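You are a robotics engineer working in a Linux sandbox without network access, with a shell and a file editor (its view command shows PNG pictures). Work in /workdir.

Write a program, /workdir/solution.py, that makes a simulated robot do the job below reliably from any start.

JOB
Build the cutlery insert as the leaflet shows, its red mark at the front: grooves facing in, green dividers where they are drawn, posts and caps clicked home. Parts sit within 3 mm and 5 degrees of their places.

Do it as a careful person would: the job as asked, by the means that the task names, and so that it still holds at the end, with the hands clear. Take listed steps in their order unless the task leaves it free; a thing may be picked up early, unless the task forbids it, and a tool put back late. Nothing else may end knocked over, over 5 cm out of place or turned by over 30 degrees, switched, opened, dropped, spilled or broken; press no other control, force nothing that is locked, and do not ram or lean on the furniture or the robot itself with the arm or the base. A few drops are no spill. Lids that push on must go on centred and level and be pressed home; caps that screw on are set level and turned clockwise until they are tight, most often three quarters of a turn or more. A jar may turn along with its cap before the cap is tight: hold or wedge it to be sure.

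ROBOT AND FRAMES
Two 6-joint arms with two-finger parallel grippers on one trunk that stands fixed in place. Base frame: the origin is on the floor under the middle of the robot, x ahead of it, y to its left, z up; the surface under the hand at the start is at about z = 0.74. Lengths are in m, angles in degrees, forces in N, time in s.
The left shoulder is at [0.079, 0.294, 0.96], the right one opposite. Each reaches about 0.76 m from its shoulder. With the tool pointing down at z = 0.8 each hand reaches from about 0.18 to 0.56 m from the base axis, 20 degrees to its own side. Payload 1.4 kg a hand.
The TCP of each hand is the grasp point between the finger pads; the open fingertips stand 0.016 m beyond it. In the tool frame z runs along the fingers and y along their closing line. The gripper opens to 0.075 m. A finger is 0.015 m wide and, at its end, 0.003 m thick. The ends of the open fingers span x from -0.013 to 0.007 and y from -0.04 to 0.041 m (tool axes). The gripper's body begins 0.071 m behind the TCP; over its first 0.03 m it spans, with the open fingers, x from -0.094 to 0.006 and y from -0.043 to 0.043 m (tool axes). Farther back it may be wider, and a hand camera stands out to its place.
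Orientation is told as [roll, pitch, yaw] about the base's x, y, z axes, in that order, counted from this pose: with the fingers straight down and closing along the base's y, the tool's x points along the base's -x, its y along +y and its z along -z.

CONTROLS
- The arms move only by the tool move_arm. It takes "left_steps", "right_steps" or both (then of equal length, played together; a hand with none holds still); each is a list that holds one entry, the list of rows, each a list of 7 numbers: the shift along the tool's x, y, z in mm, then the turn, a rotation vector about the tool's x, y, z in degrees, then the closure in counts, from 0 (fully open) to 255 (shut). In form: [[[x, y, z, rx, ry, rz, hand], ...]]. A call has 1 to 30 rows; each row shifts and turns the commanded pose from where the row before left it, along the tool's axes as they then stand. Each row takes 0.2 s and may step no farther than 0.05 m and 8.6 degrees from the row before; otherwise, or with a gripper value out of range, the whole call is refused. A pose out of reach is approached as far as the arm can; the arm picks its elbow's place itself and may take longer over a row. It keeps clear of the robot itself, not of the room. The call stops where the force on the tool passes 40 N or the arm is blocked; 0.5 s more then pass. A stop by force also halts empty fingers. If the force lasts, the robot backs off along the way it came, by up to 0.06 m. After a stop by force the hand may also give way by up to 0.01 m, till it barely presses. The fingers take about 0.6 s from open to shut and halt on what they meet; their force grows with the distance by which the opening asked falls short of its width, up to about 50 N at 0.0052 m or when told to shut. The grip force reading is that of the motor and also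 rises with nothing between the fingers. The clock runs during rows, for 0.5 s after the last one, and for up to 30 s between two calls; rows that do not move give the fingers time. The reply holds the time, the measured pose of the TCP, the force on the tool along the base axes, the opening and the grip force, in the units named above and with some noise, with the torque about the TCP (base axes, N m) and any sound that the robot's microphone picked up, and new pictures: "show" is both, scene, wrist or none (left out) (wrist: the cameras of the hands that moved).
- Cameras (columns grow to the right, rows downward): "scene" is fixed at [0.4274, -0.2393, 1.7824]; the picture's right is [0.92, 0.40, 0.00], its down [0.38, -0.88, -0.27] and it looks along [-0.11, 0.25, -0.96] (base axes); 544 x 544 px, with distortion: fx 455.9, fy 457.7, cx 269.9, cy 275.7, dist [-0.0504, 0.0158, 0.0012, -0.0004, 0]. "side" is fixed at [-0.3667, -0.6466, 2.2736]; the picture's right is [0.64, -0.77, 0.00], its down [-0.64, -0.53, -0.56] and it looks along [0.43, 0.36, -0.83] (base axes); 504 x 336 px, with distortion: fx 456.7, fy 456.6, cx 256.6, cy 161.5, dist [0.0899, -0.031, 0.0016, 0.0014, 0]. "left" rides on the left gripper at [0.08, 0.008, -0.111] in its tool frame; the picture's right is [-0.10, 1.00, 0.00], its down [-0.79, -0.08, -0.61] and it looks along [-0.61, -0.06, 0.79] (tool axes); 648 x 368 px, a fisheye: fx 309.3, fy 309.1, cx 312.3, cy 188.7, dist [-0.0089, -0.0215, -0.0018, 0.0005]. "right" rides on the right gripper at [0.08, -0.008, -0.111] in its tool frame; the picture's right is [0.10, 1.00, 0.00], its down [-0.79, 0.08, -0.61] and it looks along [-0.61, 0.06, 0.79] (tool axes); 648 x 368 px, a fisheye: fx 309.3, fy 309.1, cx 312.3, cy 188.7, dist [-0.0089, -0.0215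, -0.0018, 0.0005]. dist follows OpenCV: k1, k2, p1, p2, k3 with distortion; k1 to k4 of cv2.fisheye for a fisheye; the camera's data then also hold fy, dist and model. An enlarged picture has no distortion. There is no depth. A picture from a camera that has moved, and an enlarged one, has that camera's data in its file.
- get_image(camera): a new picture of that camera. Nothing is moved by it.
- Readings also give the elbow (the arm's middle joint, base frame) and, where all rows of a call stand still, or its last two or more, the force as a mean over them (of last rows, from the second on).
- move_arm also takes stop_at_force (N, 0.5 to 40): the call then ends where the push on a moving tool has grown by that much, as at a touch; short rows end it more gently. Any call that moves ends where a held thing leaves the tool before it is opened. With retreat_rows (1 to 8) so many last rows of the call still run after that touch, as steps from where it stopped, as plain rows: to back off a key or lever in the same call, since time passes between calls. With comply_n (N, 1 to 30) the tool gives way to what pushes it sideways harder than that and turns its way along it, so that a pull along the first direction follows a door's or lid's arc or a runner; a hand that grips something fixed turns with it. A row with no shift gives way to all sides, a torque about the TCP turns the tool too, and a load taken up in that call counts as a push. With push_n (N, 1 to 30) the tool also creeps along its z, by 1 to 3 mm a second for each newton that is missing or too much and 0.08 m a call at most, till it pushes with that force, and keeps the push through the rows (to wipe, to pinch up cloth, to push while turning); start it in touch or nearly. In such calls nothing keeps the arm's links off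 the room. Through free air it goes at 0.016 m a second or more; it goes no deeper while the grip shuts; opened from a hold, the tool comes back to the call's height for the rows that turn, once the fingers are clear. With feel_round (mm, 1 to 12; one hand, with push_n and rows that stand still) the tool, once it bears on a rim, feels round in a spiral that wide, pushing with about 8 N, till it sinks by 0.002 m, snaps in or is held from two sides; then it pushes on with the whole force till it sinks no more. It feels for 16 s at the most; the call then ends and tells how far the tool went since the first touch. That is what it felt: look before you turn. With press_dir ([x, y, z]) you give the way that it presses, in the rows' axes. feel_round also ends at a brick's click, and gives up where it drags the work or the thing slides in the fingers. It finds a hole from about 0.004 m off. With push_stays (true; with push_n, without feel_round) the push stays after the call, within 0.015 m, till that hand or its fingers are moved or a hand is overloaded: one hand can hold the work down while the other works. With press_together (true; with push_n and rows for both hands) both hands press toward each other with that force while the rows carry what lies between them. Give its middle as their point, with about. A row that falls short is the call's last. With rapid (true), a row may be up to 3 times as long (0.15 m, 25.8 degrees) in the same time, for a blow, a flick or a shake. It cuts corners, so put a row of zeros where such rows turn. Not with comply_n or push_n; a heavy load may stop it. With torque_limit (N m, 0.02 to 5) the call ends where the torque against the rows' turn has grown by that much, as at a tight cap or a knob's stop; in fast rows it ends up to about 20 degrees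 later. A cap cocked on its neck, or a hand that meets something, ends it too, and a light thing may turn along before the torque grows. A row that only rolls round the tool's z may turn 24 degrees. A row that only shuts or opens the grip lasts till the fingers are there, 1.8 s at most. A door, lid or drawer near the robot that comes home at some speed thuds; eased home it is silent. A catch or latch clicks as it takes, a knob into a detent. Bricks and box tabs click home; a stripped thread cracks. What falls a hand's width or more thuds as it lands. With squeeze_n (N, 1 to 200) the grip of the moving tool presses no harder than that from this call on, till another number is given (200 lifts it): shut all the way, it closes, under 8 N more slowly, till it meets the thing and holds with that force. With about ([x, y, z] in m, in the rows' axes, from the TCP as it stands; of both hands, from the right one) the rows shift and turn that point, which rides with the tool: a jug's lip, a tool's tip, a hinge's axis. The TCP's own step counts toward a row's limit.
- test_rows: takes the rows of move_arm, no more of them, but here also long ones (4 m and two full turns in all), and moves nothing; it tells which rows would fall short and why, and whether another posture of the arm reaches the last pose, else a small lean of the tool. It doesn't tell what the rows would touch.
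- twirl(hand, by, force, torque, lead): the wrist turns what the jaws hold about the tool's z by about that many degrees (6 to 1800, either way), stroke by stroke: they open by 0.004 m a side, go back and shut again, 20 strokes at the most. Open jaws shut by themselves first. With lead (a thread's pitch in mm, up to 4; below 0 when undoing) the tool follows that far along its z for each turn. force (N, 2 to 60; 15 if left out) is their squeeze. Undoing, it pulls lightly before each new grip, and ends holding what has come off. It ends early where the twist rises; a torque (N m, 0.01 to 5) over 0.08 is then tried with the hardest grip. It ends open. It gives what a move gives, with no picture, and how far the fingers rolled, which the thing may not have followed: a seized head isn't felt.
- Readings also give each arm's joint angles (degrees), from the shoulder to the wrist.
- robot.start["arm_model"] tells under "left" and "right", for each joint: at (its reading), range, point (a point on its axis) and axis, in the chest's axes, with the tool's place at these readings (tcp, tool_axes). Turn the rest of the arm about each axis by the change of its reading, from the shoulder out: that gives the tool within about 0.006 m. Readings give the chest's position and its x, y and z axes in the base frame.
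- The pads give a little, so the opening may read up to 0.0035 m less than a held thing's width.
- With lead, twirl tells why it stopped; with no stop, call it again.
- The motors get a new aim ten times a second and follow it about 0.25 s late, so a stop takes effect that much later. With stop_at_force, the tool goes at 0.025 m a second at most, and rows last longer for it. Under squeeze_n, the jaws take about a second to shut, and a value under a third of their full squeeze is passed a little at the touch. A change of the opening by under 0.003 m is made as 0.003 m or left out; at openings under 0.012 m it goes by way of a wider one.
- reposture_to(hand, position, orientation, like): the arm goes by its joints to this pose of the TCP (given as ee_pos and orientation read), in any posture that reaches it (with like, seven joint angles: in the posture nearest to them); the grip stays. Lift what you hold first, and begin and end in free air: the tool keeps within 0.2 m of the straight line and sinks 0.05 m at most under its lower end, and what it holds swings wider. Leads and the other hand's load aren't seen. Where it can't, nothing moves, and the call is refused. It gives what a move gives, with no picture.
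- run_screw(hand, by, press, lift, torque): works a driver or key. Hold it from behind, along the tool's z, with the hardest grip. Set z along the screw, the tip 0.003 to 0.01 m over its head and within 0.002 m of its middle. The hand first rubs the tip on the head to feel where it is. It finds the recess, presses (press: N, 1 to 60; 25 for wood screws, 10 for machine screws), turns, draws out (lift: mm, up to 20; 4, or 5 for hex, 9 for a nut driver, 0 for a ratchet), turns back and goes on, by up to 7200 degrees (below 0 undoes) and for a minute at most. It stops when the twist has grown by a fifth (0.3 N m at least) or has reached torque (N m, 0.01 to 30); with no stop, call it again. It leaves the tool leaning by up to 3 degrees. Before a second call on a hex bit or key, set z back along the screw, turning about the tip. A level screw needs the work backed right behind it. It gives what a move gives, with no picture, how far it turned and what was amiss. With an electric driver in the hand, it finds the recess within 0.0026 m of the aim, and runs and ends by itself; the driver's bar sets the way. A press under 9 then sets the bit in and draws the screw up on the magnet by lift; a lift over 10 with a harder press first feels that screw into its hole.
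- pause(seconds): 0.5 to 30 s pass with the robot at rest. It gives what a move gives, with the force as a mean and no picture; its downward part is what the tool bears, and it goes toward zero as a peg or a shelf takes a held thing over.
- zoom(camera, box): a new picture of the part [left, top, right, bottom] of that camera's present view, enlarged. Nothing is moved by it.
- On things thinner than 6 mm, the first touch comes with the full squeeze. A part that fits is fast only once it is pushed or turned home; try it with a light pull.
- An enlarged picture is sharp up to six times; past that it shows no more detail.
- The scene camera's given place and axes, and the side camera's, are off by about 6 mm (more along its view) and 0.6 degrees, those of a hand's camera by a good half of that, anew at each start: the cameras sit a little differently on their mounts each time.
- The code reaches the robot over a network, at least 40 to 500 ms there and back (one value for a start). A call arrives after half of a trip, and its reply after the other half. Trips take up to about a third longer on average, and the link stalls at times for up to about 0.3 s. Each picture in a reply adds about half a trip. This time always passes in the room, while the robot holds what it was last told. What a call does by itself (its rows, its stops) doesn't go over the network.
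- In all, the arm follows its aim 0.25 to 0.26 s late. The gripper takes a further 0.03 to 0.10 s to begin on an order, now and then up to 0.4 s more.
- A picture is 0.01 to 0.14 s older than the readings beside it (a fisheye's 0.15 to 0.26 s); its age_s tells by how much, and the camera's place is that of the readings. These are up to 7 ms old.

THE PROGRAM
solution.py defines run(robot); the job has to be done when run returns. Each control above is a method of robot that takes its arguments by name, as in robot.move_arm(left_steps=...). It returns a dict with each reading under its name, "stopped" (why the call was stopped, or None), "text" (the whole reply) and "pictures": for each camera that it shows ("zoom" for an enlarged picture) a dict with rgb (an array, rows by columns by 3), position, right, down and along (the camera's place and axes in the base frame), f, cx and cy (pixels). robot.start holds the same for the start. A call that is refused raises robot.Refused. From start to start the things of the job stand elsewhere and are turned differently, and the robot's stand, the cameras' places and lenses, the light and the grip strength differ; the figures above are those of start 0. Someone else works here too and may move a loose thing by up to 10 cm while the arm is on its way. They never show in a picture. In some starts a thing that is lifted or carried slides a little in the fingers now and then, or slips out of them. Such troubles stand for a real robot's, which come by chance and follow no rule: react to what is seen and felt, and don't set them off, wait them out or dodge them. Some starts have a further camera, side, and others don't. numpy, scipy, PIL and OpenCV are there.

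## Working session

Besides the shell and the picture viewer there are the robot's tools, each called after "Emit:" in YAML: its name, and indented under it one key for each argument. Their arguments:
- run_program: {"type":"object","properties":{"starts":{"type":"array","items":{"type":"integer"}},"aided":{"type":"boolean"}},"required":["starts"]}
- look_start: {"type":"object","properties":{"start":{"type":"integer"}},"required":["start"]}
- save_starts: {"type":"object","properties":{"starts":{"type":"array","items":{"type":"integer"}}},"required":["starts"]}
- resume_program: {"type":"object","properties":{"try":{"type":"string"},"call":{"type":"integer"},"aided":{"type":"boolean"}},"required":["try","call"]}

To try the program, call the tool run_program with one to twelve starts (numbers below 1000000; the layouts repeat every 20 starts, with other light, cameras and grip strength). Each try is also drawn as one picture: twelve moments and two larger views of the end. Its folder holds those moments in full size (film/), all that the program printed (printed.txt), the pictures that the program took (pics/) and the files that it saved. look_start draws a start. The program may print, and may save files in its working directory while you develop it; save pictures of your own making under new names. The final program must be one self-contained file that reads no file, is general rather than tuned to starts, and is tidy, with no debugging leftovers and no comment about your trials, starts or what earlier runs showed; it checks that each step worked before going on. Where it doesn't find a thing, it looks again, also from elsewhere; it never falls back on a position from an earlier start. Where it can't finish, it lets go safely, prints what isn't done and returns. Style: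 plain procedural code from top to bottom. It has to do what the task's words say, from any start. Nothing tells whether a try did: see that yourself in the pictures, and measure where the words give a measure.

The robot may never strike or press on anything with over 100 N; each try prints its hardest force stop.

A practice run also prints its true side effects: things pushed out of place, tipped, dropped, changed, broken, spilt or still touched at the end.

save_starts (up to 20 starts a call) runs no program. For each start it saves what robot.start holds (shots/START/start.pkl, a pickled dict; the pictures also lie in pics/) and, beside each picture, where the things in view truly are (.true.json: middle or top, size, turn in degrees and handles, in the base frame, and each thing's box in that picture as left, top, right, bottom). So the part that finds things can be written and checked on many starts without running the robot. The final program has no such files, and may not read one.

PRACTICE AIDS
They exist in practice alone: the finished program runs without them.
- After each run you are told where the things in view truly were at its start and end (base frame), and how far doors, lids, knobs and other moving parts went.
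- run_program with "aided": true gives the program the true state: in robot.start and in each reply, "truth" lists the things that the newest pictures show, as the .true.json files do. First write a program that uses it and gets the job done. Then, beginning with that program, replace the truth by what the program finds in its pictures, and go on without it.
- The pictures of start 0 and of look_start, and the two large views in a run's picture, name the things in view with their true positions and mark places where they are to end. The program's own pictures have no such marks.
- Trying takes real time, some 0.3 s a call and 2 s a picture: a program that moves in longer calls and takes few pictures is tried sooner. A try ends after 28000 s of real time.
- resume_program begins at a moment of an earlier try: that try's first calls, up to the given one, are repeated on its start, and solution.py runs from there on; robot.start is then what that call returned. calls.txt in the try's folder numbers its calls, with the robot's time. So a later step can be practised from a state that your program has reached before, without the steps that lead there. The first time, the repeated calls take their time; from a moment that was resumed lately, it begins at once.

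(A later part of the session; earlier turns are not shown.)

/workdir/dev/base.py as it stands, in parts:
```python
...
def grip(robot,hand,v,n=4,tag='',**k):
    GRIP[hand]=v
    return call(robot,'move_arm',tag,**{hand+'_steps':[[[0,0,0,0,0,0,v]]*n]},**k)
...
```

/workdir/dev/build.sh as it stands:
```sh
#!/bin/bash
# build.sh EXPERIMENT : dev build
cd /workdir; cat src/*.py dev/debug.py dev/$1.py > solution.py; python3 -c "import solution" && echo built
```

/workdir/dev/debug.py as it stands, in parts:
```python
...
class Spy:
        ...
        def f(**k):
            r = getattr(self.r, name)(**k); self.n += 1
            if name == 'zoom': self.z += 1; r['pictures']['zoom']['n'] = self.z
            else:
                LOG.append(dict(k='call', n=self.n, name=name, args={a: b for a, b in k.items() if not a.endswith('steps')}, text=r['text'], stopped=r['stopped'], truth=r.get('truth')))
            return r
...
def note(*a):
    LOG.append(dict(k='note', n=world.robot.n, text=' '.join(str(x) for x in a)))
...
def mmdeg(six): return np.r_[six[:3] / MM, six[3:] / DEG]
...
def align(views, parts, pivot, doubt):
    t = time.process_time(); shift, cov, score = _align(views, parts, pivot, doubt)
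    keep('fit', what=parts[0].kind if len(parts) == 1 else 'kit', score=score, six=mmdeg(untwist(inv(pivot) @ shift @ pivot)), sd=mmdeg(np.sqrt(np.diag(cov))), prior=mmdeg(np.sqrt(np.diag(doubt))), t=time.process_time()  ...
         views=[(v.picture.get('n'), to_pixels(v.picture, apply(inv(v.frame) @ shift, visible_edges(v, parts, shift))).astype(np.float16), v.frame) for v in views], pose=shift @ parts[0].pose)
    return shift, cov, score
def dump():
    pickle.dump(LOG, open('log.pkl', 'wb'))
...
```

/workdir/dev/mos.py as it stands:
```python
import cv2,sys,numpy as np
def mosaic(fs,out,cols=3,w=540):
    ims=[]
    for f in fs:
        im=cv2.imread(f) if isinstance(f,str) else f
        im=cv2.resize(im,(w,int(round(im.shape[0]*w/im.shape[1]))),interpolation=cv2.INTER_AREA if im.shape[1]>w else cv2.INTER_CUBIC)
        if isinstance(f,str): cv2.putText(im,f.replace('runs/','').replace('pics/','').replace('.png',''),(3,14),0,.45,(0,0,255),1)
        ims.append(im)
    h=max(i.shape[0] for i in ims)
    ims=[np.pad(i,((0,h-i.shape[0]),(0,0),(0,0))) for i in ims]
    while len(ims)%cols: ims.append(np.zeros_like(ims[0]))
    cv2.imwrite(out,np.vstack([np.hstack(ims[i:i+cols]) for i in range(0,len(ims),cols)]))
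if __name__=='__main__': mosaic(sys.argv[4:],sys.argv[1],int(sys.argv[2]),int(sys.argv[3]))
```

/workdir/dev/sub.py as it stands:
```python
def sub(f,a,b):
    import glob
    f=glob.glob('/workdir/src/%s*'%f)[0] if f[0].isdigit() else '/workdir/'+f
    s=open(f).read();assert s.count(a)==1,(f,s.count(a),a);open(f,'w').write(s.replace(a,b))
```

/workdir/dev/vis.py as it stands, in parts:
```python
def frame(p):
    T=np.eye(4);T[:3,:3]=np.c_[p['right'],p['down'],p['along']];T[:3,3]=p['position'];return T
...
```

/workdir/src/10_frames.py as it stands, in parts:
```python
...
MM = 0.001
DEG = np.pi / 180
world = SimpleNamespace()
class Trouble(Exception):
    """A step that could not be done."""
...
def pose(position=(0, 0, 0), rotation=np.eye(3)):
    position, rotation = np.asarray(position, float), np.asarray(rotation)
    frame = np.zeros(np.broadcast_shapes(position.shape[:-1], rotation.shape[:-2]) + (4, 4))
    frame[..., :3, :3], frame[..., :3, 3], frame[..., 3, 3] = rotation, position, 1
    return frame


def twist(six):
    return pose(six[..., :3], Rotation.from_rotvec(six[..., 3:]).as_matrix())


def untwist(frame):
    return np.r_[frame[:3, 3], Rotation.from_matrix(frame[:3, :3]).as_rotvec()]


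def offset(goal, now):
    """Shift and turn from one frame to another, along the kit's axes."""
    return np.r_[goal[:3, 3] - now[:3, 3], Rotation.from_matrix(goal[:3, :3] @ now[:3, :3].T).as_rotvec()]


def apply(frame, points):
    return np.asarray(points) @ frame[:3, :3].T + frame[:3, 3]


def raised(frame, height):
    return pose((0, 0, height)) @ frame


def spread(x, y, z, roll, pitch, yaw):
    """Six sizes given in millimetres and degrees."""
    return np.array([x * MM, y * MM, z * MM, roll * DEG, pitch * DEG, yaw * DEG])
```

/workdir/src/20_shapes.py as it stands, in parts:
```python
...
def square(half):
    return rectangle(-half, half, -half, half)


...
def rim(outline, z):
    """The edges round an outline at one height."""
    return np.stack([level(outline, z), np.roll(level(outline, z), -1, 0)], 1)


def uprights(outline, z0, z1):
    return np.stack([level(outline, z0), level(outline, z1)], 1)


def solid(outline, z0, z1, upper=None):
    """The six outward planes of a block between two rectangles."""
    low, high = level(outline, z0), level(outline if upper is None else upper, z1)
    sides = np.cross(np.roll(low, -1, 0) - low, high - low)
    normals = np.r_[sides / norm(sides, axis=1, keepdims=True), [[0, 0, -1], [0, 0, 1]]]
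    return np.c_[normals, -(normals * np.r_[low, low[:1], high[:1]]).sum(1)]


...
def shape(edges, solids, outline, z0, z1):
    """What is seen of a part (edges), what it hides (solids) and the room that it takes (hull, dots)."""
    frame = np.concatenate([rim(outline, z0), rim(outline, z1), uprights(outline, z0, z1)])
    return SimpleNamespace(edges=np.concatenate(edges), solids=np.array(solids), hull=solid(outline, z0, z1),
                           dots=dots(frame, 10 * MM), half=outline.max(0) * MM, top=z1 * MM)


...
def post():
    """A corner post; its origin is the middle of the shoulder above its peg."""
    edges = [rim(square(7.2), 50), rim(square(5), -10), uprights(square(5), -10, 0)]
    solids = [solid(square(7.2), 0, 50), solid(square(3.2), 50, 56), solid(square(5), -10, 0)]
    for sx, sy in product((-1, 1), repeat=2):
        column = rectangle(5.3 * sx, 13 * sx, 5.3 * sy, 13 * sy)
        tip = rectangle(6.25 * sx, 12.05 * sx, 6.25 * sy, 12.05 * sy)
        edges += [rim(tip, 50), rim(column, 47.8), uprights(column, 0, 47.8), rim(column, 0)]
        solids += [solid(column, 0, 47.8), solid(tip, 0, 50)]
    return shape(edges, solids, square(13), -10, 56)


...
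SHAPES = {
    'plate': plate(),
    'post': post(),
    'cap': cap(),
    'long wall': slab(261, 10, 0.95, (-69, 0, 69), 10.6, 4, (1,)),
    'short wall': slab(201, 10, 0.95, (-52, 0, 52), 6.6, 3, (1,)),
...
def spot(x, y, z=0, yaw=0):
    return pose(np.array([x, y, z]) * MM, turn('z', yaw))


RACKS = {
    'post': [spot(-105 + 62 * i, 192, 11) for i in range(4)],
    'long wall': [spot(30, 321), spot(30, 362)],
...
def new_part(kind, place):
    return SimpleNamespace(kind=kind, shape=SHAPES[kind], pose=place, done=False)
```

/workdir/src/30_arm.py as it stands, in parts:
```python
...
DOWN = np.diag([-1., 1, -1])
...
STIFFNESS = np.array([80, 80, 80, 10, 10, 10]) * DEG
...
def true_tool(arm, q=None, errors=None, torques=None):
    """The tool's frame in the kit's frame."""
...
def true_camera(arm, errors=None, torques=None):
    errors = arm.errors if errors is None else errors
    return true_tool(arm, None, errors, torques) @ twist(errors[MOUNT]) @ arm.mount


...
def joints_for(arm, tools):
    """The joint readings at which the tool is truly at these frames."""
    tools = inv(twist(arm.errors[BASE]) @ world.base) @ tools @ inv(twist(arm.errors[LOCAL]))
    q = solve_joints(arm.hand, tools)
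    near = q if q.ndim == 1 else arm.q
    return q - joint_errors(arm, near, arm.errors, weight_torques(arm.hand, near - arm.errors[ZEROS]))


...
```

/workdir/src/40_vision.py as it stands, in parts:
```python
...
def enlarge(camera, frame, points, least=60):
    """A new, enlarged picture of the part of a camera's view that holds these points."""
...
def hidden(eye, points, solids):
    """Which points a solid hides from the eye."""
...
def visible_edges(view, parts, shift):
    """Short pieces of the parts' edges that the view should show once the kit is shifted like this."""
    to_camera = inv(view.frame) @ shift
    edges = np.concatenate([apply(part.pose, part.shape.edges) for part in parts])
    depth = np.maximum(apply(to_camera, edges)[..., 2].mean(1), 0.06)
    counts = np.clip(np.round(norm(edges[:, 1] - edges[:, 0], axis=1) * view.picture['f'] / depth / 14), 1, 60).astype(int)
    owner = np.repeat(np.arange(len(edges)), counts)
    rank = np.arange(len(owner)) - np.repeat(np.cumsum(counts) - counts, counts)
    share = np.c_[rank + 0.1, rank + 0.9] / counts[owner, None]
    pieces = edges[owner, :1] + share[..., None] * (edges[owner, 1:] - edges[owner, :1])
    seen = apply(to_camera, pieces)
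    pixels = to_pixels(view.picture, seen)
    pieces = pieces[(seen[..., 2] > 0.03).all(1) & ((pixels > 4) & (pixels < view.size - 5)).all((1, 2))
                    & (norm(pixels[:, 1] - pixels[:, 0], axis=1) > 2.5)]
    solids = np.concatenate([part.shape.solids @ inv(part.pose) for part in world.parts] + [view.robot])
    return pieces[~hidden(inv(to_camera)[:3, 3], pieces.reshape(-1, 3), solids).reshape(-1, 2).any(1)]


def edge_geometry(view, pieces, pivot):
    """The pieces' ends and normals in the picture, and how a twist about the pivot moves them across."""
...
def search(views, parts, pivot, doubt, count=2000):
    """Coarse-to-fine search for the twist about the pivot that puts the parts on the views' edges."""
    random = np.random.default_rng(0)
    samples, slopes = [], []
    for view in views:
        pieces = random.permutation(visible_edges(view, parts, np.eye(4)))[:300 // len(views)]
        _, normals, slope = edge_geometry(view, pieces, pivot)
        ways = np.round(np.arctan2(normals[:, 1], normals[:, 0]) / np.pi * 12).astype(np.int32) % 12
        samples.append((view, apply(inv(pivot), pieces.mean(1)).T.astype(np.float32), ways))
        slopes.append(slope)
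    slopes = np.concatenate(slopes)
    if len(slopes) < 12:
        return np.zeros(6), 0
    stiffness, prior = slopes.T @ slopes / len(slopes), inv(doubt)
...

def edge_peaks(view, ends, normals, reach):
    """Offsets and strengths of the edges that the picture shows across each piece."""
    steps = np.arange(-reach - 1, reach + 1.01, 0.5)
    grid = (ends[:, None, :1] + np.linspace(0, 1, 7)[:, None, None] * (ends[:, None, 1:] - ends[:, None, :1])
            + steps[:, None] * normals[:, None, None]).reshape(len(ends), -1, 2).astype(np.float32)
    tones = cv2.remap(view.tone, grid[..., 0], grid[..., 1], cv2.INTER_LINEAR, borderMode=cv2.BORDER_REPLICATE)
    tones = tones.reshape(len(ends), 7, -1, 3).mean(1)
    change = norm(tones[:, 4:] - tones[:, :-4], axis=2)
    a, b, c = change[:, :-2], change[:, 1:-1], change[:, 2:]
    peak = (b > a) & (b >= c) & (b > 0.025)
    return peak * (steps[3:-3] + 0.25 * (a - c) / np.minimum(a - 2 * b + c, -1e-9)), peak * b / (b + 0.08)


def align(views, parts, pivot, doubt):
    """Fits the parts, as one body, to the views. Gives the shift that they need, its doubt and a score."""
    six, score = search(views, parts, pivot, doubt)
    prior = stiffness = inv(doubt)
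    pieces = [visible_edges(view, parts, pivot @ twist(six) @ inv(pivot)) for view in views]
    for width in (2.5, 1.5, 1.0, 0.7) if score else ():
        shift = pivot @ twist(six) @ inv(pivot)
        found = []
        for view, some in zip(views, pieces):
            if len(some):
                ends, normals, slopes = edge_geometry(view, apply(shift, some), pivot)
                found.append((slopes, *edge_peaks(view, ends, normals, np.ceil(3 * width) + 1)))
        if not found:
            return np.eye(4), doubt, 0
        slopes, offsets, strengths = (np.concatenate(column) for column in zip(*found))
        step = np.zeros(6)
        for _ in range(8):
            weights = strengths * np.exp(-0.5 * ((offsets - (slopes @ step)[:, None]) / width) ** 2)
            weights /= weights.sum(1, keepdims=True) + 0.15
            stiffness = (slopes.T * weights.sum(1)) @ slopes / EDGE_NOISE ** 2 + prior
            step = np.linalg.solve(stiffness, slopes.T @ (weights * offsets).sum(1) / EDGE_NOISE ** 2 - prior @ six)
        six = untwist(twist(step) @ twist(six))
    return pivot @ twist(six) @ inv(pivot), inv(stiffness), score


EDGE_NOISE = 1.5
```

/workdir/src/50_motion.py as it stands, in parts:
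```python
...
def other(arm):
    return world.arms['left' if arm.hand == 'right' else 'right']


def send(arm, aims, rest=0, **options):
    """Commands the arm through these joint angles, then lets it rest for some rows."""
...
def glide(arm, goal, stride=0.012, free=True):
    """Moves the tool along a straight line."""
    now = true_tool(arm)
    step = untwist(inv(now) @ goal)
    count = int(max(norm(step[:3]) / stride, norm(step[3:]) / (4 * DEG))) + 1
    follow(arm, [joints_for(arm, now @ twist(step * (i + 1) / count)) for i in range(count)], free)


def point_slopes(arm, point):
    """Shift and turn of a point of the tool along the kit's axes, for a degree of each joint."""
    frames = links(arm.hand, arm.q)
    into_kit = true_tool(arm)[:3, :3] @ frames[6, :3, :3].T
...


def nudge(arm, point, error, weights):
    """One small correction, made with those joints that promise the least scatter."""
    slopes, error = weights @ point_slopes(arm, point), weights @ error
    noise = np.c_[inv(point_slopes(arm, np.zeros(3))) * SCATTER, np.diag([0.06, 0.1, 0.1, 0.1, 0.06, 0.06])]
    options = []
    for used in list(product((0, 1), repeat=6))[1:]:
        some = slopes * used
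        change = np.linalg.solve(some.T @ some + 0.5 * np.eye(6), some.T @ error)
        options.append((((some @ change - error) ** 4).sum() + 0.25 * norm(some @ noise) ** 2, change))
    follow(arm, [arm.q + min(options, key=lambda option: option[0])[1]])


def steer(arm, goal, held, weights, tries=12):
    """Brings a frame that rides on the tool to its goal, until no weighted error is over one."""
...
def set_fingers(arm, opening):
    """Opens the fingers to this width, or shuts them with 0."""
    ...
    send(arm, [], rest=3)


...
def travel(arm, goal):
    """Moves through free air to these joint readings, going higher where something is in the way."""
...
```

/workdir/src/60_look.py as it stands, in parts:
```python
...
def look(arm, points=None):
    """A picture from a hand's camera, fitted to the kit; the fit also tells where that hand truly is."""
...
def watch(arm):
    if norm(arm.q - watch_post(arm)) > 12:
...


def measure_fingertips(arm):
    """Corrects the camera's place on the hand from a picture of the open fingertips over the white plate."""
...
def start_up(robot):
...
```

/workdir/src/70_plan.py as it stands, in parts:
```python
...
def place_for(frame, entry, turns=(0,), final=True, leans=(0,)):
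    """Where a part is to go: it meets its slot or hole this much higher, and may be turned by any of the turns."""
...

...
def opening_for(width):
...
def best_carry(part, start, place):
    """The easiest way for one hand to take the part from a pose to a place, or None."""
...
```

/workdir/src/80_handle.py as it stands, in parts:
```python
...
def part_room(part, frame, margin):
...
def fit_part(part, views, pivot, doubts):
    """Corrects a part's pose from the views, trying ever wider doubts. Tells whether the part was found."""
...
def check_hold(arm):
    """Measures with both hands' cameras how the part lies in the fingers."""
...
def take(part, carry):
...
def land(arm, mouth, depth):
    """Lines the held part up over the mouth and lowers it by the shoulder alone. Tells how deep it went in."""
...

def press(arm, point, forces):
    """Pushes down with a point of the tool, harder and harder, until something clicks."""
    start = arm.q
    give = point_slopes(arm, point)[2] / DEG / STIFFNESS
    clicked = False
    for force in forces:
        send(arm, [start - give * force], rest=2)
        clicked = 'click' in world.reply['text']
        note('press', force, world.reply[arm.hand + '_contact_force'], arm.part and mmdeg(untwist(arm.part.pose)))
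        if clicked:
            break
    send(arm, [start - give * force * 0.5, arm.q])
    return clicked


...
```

View /workdir/v/b.png

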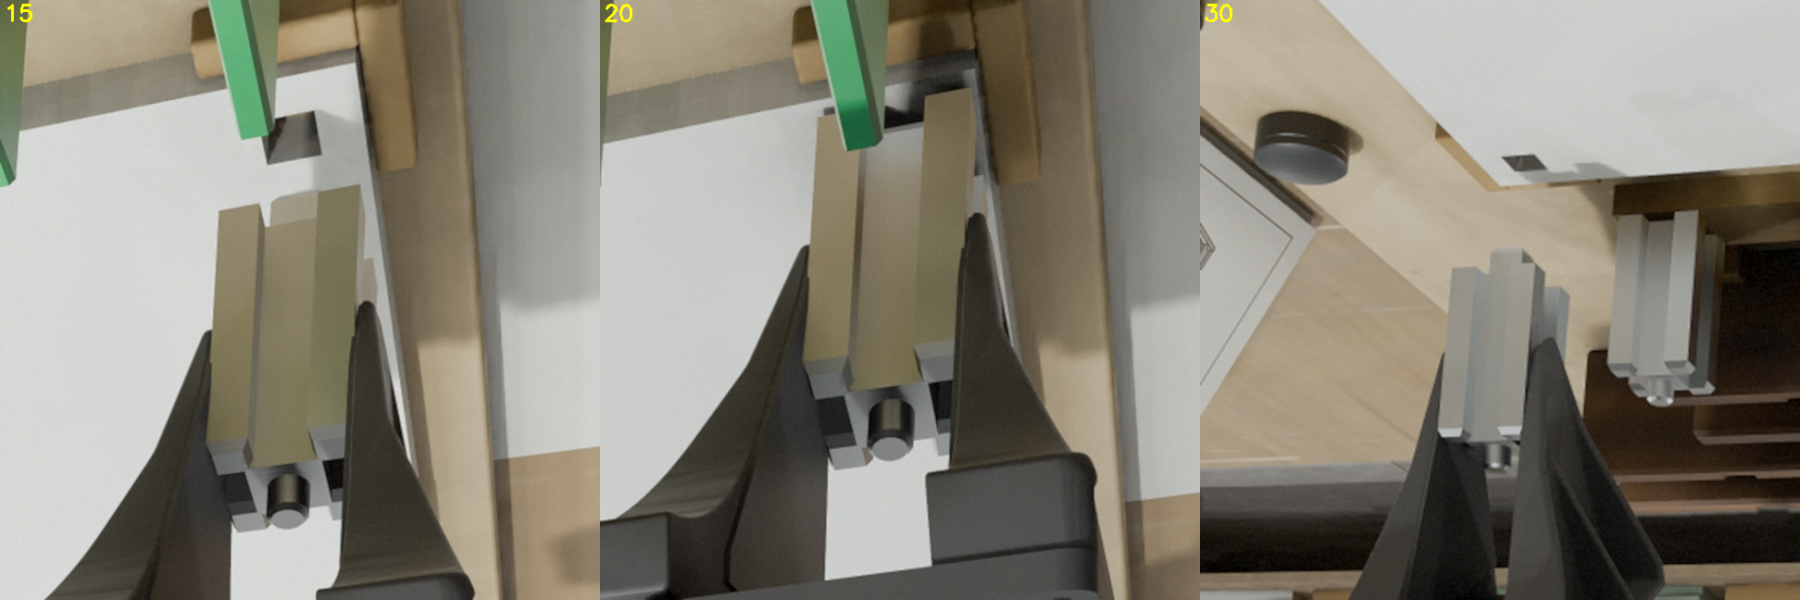

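View /workdir/v/a.png

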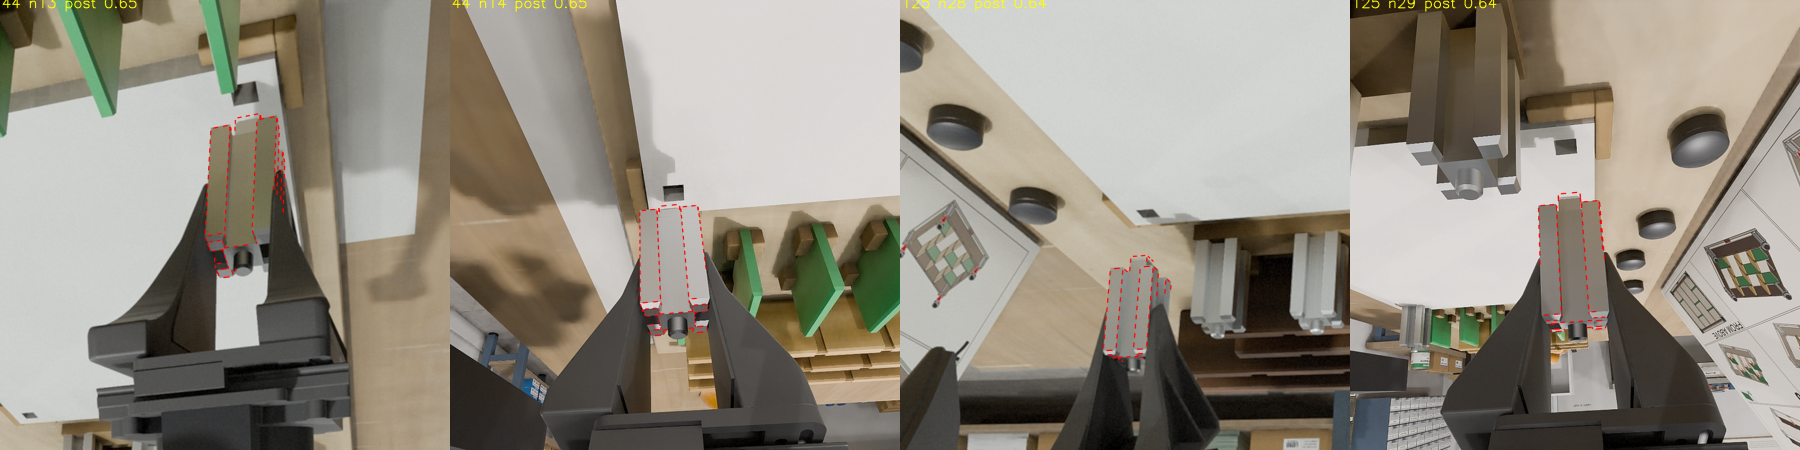

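```bash
cd /workdir && python3 dev/show.py 11_1 92 111 -k fit,note| cut -c1-150; python3 - <<'E'
import sys,glob,cv2;sys.path.insert(0,'dev')
from mos import mosaic
Z=sorted(glob.glob('runs/011_start1/pics/*zoom.png'),key=lambda f:int(f.split('/')[-1].split('_')[0]))
mosaic([cv2.imread(Z[40])[80:380,170:470],cv2.imread(Z[50])[120:420,170:470],cv2.imread(Z[29])[100:400,220:520]],'v/a.png',3,600)
E
```

```text
n92 landed 1.4 [-0.37  0.3   1.45 -0.02 -0.09 -0.39] [-0.1, -0.7, 3.2]
n94 [160] kit 0.52 [ 0.14 -0.07  0.14 -0.    0.05 -0.04] sd [0.49 0.42 0.4  0.03 0.04 0.05] [(35, 396)]
n95 [161] kit 0.66 [-0.01  0.02  0.26  0.01 -0.08 -0.04] sd [0.07 0.08 0.09 0.03 0.03 0.06] [(36, 433)]
n95 [162] post 0.66 [-0.1  -0.06  0.24  0.16  0.52  0.29] sd [0.19 0.09 0.18 0.28 0.36 0.28] [(35, 71), (36, 81)]
n99 [170] kit 0.66 [ 0.02 -0.43  0.12 -0.06  0.03 -0.03] sd [0.08 0.08 0.09 0.03 0.03 0.06] [(37, 403)]
n99 hover [-0.01 -0.24 -3.11 -0.63 -0.18 -0.58]
n100 landed 1.7 [ 0.2  -0.32  1.83 -0.77 -0.65 -0.62] [3.1, 0.5, 0.8]
n101 landed 2.2 [ 0.46 -0.23  2.39 -0.76 -0.73 -0.62] [1.3, 1.0, 2.3]
n103 [178] kit 0.54 [ 0.13 -0.08  0.1  -0.    0.02 -0.01] sd [0.49 0.42 0.4  0.03 0.04 0.05] [(38, 388)]
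n104 [179] kit 0.64 [-0.66 -0.89  0.04  0.01  0.03 -0.12] sd [0.07 0.08 0.09 0.03 0.03 0.06] [(39, 431)]
n104 [180] post 0.67 [-0.32 -0.07  0.57  0.19  0.75  0.29] sd [0.19 0.09 0.19 0.28 0.36 0.3 ] [(38, 70), (39, 76)]
n108 [188] kit 0.63 [ 0.57  0.5   0.32  0.01 -0.12  0.06] sd [0.08 0.08 0.09 0.03 0.03 0.06] [(40, 403)]
n108 hover [ 0.26  0.22 -4.45 -0.42  0.22 -0.03]
n109 landed 1.3 [ 0.76  0.01  1.41 -0.56 -0.44 -0.13] [-0.6, 0.0, 0.9]
n110 landed 1.7 [ 1.11  0.04  1.8  -0.53 -0.5  -0.05] [-4.4, 1.5, 2.1]
n111 zoom 41
```

View /workdir/v/a.png

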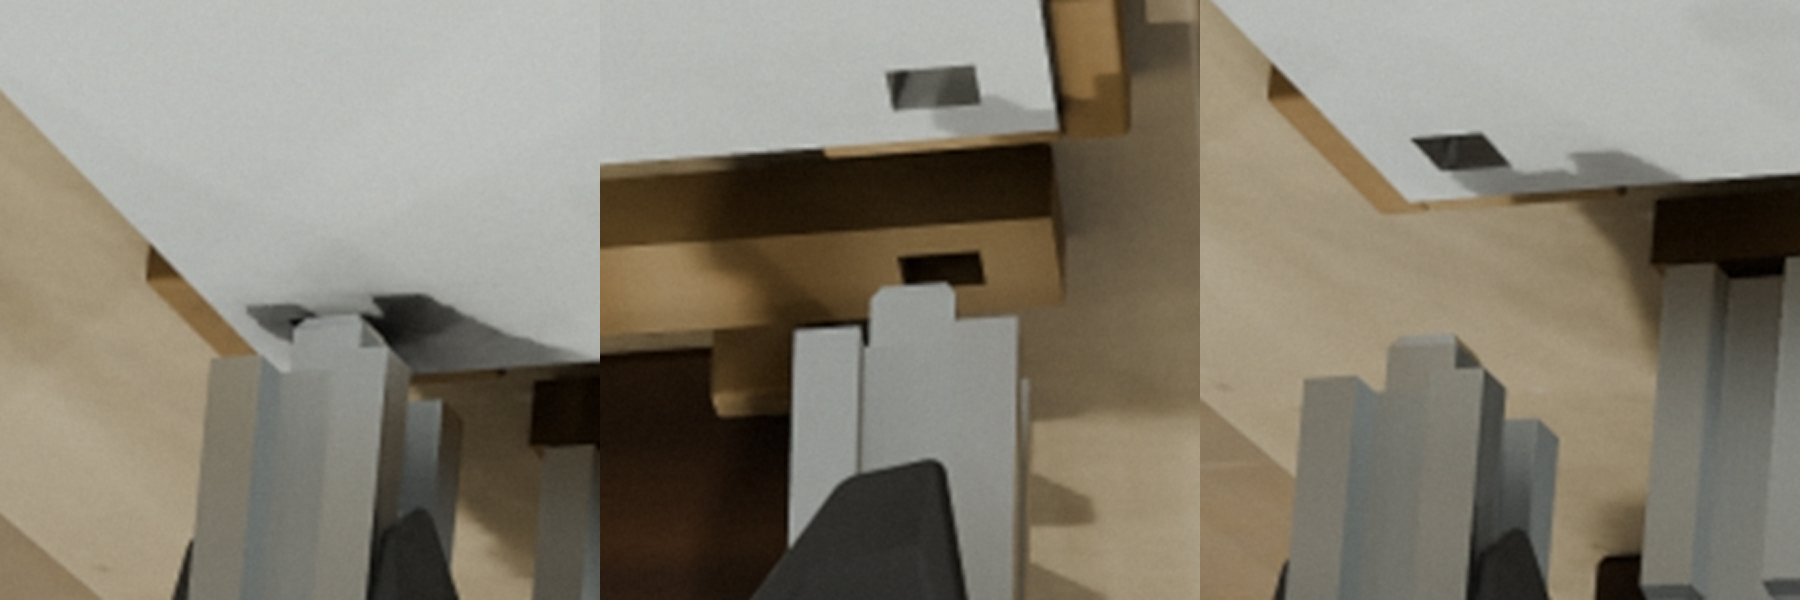

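```bash
cd /workdir
python3 - <<'E'
import sys,re;sys.path.insert(0,'dev')
from sub import sub
s=open('src/40_vision.py').read()
i=s.index('def align(');s=s[:i]+'''def align(views, parts, pivot, doubt):
    """Fits the parts to the views as one body in which each has its slack. Gives their shift, its doubt and a score."""
    six, score = search(views, parts, pivot, doubt)
    shift, found = pivot @ twist(six) @ inv(pivot), []
    for view in views:
        pieces, owners = visible_edges(view, parts, shift)
        if len(pieces):
            ends, normals, slopes = edge_geometry(view, apply(shift, pieces), pivot)
            found.append((owners, slopes, *edge_peaks(view, ends, normals)))
    if not score or not found:
        return np.eye(4), doubt, 0
    owners, slopes, offsets, strengths = (np.concatenate(column) for column in zip(*found))
    belongs = owners == np.arange(len(parts))[:, None]
    slack = np.array([carried(np.diag(part.slack ** 2), inv(pivot) @ part.pose) for part in parts]) * (len(parts) > 1)
    prior, step, own = inv(doubt), np.zeros(6), np.zeros((len(parts), 6))
    for width in np.repeat((2.5, 1.5, 1.0, 0.7), 6):
        expected = (slopes * (step + own)[owners]).sum(1, keepdims=True)
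        weights = strengths * np.exp(-0.5 * ((offsets - expected) / width) ** 2)
        weights /= weights.sum(1, keepdims=True) + 0.15
        hold = (belongs * weights.sum(1))[:, None] * slopes.T @ slopes
        pull = ((belongs * (weights * offsets).sum(1)) @ slopes)[..., None]
        soft = inv(np.eye(6) + hold @ slack)
        stiffness = (soft @ hold).sum(0) + prior
        step = np.linalg.solve(stiffness, (soft @ pull).sum(0)[:, 0] - prior @ six)
        own = (slack @ soft @ (pull - hold @ step[:, None]))[..., 0]
    return pivot @ twist(step) @ twist(six) @ inv(pivot), inv(stiffness), score


'''
open('src/40_vision.py','w').write(s)
sub('40','''def edge_peaks(view, ends, normals, reach):''','''def edge_peaks(view, ends, normals):''')
sub('40','np.arange(-reach - 1, reach + 1.01, 0.5)','np.arange(-9, 9.01, 0.5)')
sub('40','''    """Short pieces of the parts' edges that the view should show once the kit is shifted like this."""''','''    """Short pieces of the parts' edges that the view should show once they are shifted, and whose they are."""''')
sub('40','''    owner = np.repeat(np.arange(len(edges)), counts)
    rank = np.arange(len(owner)) - np.repeat(np.cumsum(counts) - counts, counts)
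    share = np.c_[rank + 0.1, rank + 0.9] / counts[owner, None]
    pieces = edges[owner, :1] + share[..., None] * (edges[owner, 1:] - edges[owner, :1])
''','''    edge = np.repeat(np.arange(len(edges)), counts)
    rank = np.arange(len(edge)) - np.repeat(np.cumsum(counts) - counts, counts)
    share = np.c_[rank + 0.1, rank + 0.9] / counts[edge, None]
    pieces = edges[edge, :1] + share[..., None] * (edges[edge, 1:] - edges[edge, :1])
''')
sub('40','''    pieces = pieces[(seen[..., 2] > 0.03).all(1) & ((pixels > 4) & (pixels < view.size - 5)).all((1, 2))
                    & (norm(pixels[:, 1] - pixels[:, 0], axis=1) > 2.5)]
''','''    shown = ((seen[..., 2] > 0.03).all(1) & ((pixels > 4) & (pixels < view.size - 5)).all((1, 2))
             & (norm(pixels[:, 1] - pixels[:, 0], axis=1) > 2.5))
''')
sub('40','''    return pieces[~hidden(inv(to_camera)[:3, 3], pieces.reshape(-1, 3), solids).reshape(-1, 2).any(1)]
''','''    shown[shown] = ~hidden(inv(to_camera)[:3, 3], pieces[shown].reshape(-1, 3), solids).reshape(-1, 2).any(1)
    return pieces[shown], np.repeat(np.arange(len(parts)), [len(part.shape.edges) for part in parts])[edge[shown]]
''')
sub('40','random.permutation(visible_edges(view, parts, np.eye(4)))','random.permutation(visible_edges(view, parts, np.eye(4))[0])')
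sub('dev/debug.py','visible_edges(v, parts, shift))','visible_edges(v, parts, shift)[0])')
sub('10','''def raised(''','''def carried(doubt, frame):
    """The doubt of a twist about a frame, as that of a twist about the origin."""
    rotation = frame[:3, :3]
    adjoint = np.block([[rotation, np.cross(frame[:3, 3], rotation.T).T], [np.zeros((3, 3)), rotation]])
    return adjoint @ doubt @ adjoint.T


def raised(''')
sub('20','''    return SimpleNamespace(kind=kind, shape=SHAPES[kind], pose=place, done=False)''','''    slack = spread(0.8, 0.8, 0.4, 0.7, 0.7 if kind == 'post' else 0.2, 1 if kind == 'post' else 0.3) * (kind != 'plate')
    return SimpleNamespace(kind=kind, shape=SHAPES[kind], pose=place, slack=slack, done=False)''')
sub('20','''    edges = [rim(square(7.2), 50), rim(square(5), -10), uprights(square(5), -10, 0)]
    solids = [solid(square(7.2), 0, 50), solid(square(3.2), 50, 56), solid(square(5), -10, 0)]''','''    edges = [rim(square(7.2), 50), rim(square(3.7), -9), uprights(square(5), -6.8, 0)]
    solids = [solid(square(7.2), 0, 50), solid(square(3.2), 50, 57), solid(square(5), -6.8, 0), solid(square(3.7), -9, 0)]''')
sub('20','square(13), -10, 56)','square(13), -9, 57)')
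sub('20','192, 11)','192, 10)')
sub('50','np.diag([0.06, 0.1, 0.1, 0.1, 0.06, 0.06])','np.diag([0.15, 0.1, 0.1, 0.1, 0.06, 0.06])')
s=open('src/80_handle.py').read()
i=s.index('def press(');s=s[:i]+'''def press(arm, point):
    """Pushes down with a point of the tool, harder and harder. Tells whether something snapped home."""
    start = arm.q
    give = point_slopes(arm, point)[2] / DEG / STIFFNESS
    for force in range(6, 37, 3):
        send(arm, [start - give * force], rest=1)
        snapped = 'snap' in world.reply['text'] or 'click' in world.reply['text']
        if snapped:
            break
    note('pressed', force, snapped, world.reply[arm.hand + '_contact_force'], arm.part and mmdeg(untwist(arm.part.pose)))
    send(arm, [start - give * force / 2, start])
    return snapped


def let_go(arm, width):
    part, arm.part = arm.part, None
    set_fingers(arm, opening_for(width))
    tool = true_tool(arm)
    glide(arm, raised(tool, part.pose[2, 3] + part.shape.top + 0.03 - tool[2, 3]))


AIMS = np.array([(0, 0), (0, 0), (1, 0), (-1, 0), (0, 1), (0, -1), (1, 1), (-1, -1), (1, -1), (-1, 1), (2, 0), (-2, 0), (0, 2), (0, -2)])


def enter(carry):
    """Brings the held part's lower end into its slots or hole, aiming a little aside if it lands on the rim."""
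    arm = carry.arm
    depth = min(carry.place.entry * 0.8, 7 * MM)
    for aim in AIMS * 0.9 * MM:
        glide(arm, raised(carry.mouth, 0.005) @ inv(arm.held))
        check_hold(arm)
        if land(arm, pose((*aim, 0)) @ carry.mouth, depth) > 0.55 * depth:
            return
    raise Trouble(f'the {arm.part.kind} does not go in')


def put(part, carry):
    arm = carry.arm
    travel(arm, joints_for(arm, raised(carry.mouth, 0.025) @ inv(arm.held)))
    check_hold(arm)
    close_up(part)
    if carry.place.entry:
        enter(carry)
    else:
        glide(arm, raised(carry.end, 0.004) @ inv(arm.held))
        look(arm)
        steer(arm, raised(carry.end, 0.004), arm.held, np.diag(1 / spread(2, 2, 2, 0.7, 0.5, 2)))
    if part.kind in ('post', 'cap'):
        if carry.place.final:
            press(arm, arm.held[:3, 3])
    elif carry.lean:
        right_up(carry)
    else:
        glide(arm, raised(carry.end, 0.02 if carry.width > 0.05 else -0.002) @ inv(arm.held), 0.005, False)
        note('seated', mmdeg(offset(carry.end, part.pose)), world.reply[arm.hand + '_contact_force'])
    let_go(arm, carry.width)
    part.pose = carry.end
    views = [look(other(arm), part_room(part, part.pose, 0.05)), look(arm)]
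    fit_part(part, views, part.pose, [spread(1, 1, 2, 1, 1, 1), spread(3, 3, 15, 5, 4, 3)])
    note('put', part.kind, mmdeg(offset(part.pose, carry.end)))
    if carry.place.final:
        part.done, part.slack = True, part.slack * 0.3


def move(part, carry):
    note('carry', part.kind, carry.arm.hand, round(carry.cost, 1), 'lean', carry.lean, 'grip', carry.grip[:3, 3] / MM, Rotation.from_matrix(carry.grip[:3, :3] @ DOWN).as_euler('ZYX', True))
    take(part, carry)
    check_hold(carry.arm)
    put(part, carry)


def right_up(carry):
    """Stands a leaning wall up in the mouths of its slots, between loosened fingers, so that it slides in."""
    arm, part = carry.arm, carry.arm.part
    glide(arm, true_tool(arm) @ inv(part.pose @ inv(part.pose)) if False else pose(-part.pose[:3, 2] * 0.003) @ true_tool(arm), 0.005, False)
    close_up(part)
    arm.part = None
    set_fingers(arm, carry.width / np.cos(carry.lean * DEG) + 0.022 * np.tan(carry.lean * DEG) + 0.003)
    close_up(part)
    for k in range(6):
        tool = true_tool(arm)
        glide(arm, pose((0.004, 0, 0)) @ tool, free=False)
        note('right_up', tool[:3, 3] / MM)
        close_up(part)
        if true_tool(arm)[0, 3] > carry.end[0, 3]: break
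    arm.part = part


'''
open('src/80_handle.py','w').write(s)
open('src/70_plan.py','a').write('''def best_route(parts, place, stations=()):
    """The part and the carries that get one of these parts to the place most easily, by way of a station if need be."""
    routes = [(carry.cost, part, [carry]) for part in parts for carry in [best_carry(part, part.pose, place)] if carry]
    if min([route[0] for route in routes], default=np.inf) > DETOUR:
        for station in stations:
            second = best_carry(parts[0], station.frame, place)
            for part in parts if second else ():
                first = best_carry(part, part.pose, station)
                if first:
                    routes.append((first.cost + second.cost + DETOUR, part, [first, second]))
    if not routes:
        raise Trouble(f'no hand can bring a {parts[0].kind} to its place')
    return min(routes, key=lambda route: route[0])[1:]


DETOUR = 6


''')
open('dev/debug.py','a').write('''def close_up(part):
    arm = [a for a in world.arms.values() if a.part is part] or [min(world.arms.values(), key=lambda a: norm(true_tool(a)[:3, 3] - part.pose[:3, 3]))]
    o = other(arm[0]); enlarge(o.hand, true_camera(o), part_room(part, raised(part.pose, -.015), .015), 30); note('close-up', world.robot.z)
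''')
E
cat > dev/x3.py <<'E'
def fetch(kind, place, stations=()):
    part, carries = best_route([p for p in world.parts if p.kind == kind and not p.done], place, stations)
    move(part, carries[0])
    if len(carries) > 1: move(part, best_carry(part, part.pose, place))
def run(robot):
    try:
        start_up(Spy(robot))
        for arm in world.arms.values():
            watch(arm); measure_fingertips(arm); watch(arm)
        for x, y in ((108, -138), (108, 138), (-108, -138), (-108, 138)):
            fetch('post', place_for(spot(x, y, 10), 9, (0, 90, 180, 270)), [place_for(spot(-108, -138, 10), 9, (0, 90, 180, 270), False)] * (x > 0))
        fetch('long wall', place_for(spot(108, 0, 10, 90), 50, leans=(0, 8, 12, 16, 20, 24)))
        fetch('long wall', place_for(spot(-108, 0, 10, -90), 50))
        st = [place_for(spot(0, y, 10, a), 0, final=False) for y in (0,) for a in (-120, -90, -60, 60, 90, 120, 0)]
        fetch('short wall', place_for(spot(0, -138, 10, 0), 50), st)
        fetch('short wall', place_for(spot(0, 138, 10, 180), 50), st)
        for y in (69, 0, -69):
            fetch('pale divider', place_for(spot(0, y, 10), 50, (0, 180)), [place_for(spot(0, -69, 10), 50, (0, 180), False)] * (y > -69))
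        for x, y in ((52, 103.5), (-52, 103.5), (0, 34.5), (52, -34.5), (-52, -103.5)):
            fetch('green divider', place_for(spot(x, y, 10, 90), 50, (0, 180)), [place_for(spot(-52, -34.5, 10, 90), 50, (0, 180), False)])
    except Trouble as t:
        note('TROUBLE', t); print(t)
    finally:
        dump()
E
dev/build.sh x3
```

```text
built
```

Emit:
run_program:
  starts: [0]

```text
start 0: the program ran to its end; ended at 969 s after 607 calls; force stops 0; side effects: none; picture: runs/012_start0/film.png
truly, at the start (base frame, m): long dark wall middle [0.42, 0.362, 0.777], turned 0.0 degrees; short dark wall middle [0.39, 0.28, 0.777], turned 0.0 degrees; long dark wall middle [0.42, 0.321, 0.777], turned 0.0 degrees; short dark wall middle [0.39, 0.239, 0.777], turned 0.0 degrees; pale long divider middle [0.39, -0.28, 0.777], turned 0.0 degrees; pale long divider middle [0.39, -0.321, 0.777], turned 0.0 degrees; pale long divider middle [0.39, -0.362, 0.777], turned 0.0 degrees; green cross divider middle [0.28, -0.212, 0.777], turned -90.0 degrees; green cross divider middle [0.325, -0.212, 0.777], turned -90.0 degrees; green cross divider middle [0.37, -0.212, 0.777], turned -90.0 degrees; green cross divider middle [0.415, -0.212, 0.777], turned -90.0 degrees; green cross divider middle [0.46, -0.212, 0.777], turned -90.0 degrees; slotted corner post middle [0.285, 0.192, 0.786], turned -90.0 degrees; black post cap middle [0.55, 0.128, 0.758], turned -60.0 degrees; slotted corner post middle [0.347, 0.192, 0.786], turned -90.0 degrees; black post cap middle [0.555, 0.017, 0.758], turned -69.0 degrees
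truly, at the end (base frame, m): long dark wall middle [0.282, 0.0, 0.787], turned -90.0 degrees; short dark wall middle [0.39, 0.139, 0.787], turned -180.0 degrees; long dark wall middle [0.498, 0.001, 0.787], turned 90.0 degrees; short dark wall middle [0.39, -0.138, 0.787], turned 0.0 degrees; pale long divider middle [0.39, 0.07, 0.787], turned 0.0 degrees; pale long divider middle [0.39, 0.001, 0.787], turned 0.0 degrees; pale long divider middle [0.39, -0.068, 0.787], turned 0.0 degrees; green cross divider middle [0.442, 0.105, 0.787], turned -90.0 degrees; green cross divider middle [0.338, 0.105, 0.787], turned -90.0 degrees; green cross divider middle [0.39, 0.036, 0.787], turned -90.0 degrees; green cross divider middle [0.442, -0.033, 0.787], turned -91.0 degrees; green cross divider middle [0.338, -0.103, 0.787], turned -90.0 degrees; slotted corner post middle [0.499, -0.137, 0.786], turned -89.0 degrees; black post cap middle [0.55, 0.128, 0.758], turned -60.0 degrees; slotted corner post middle [0.498, 0.139, 0.786], turned -90.0 degrees; black post cap middle [0.555, 0.017, 0.758], turned -69.0 degrees
```

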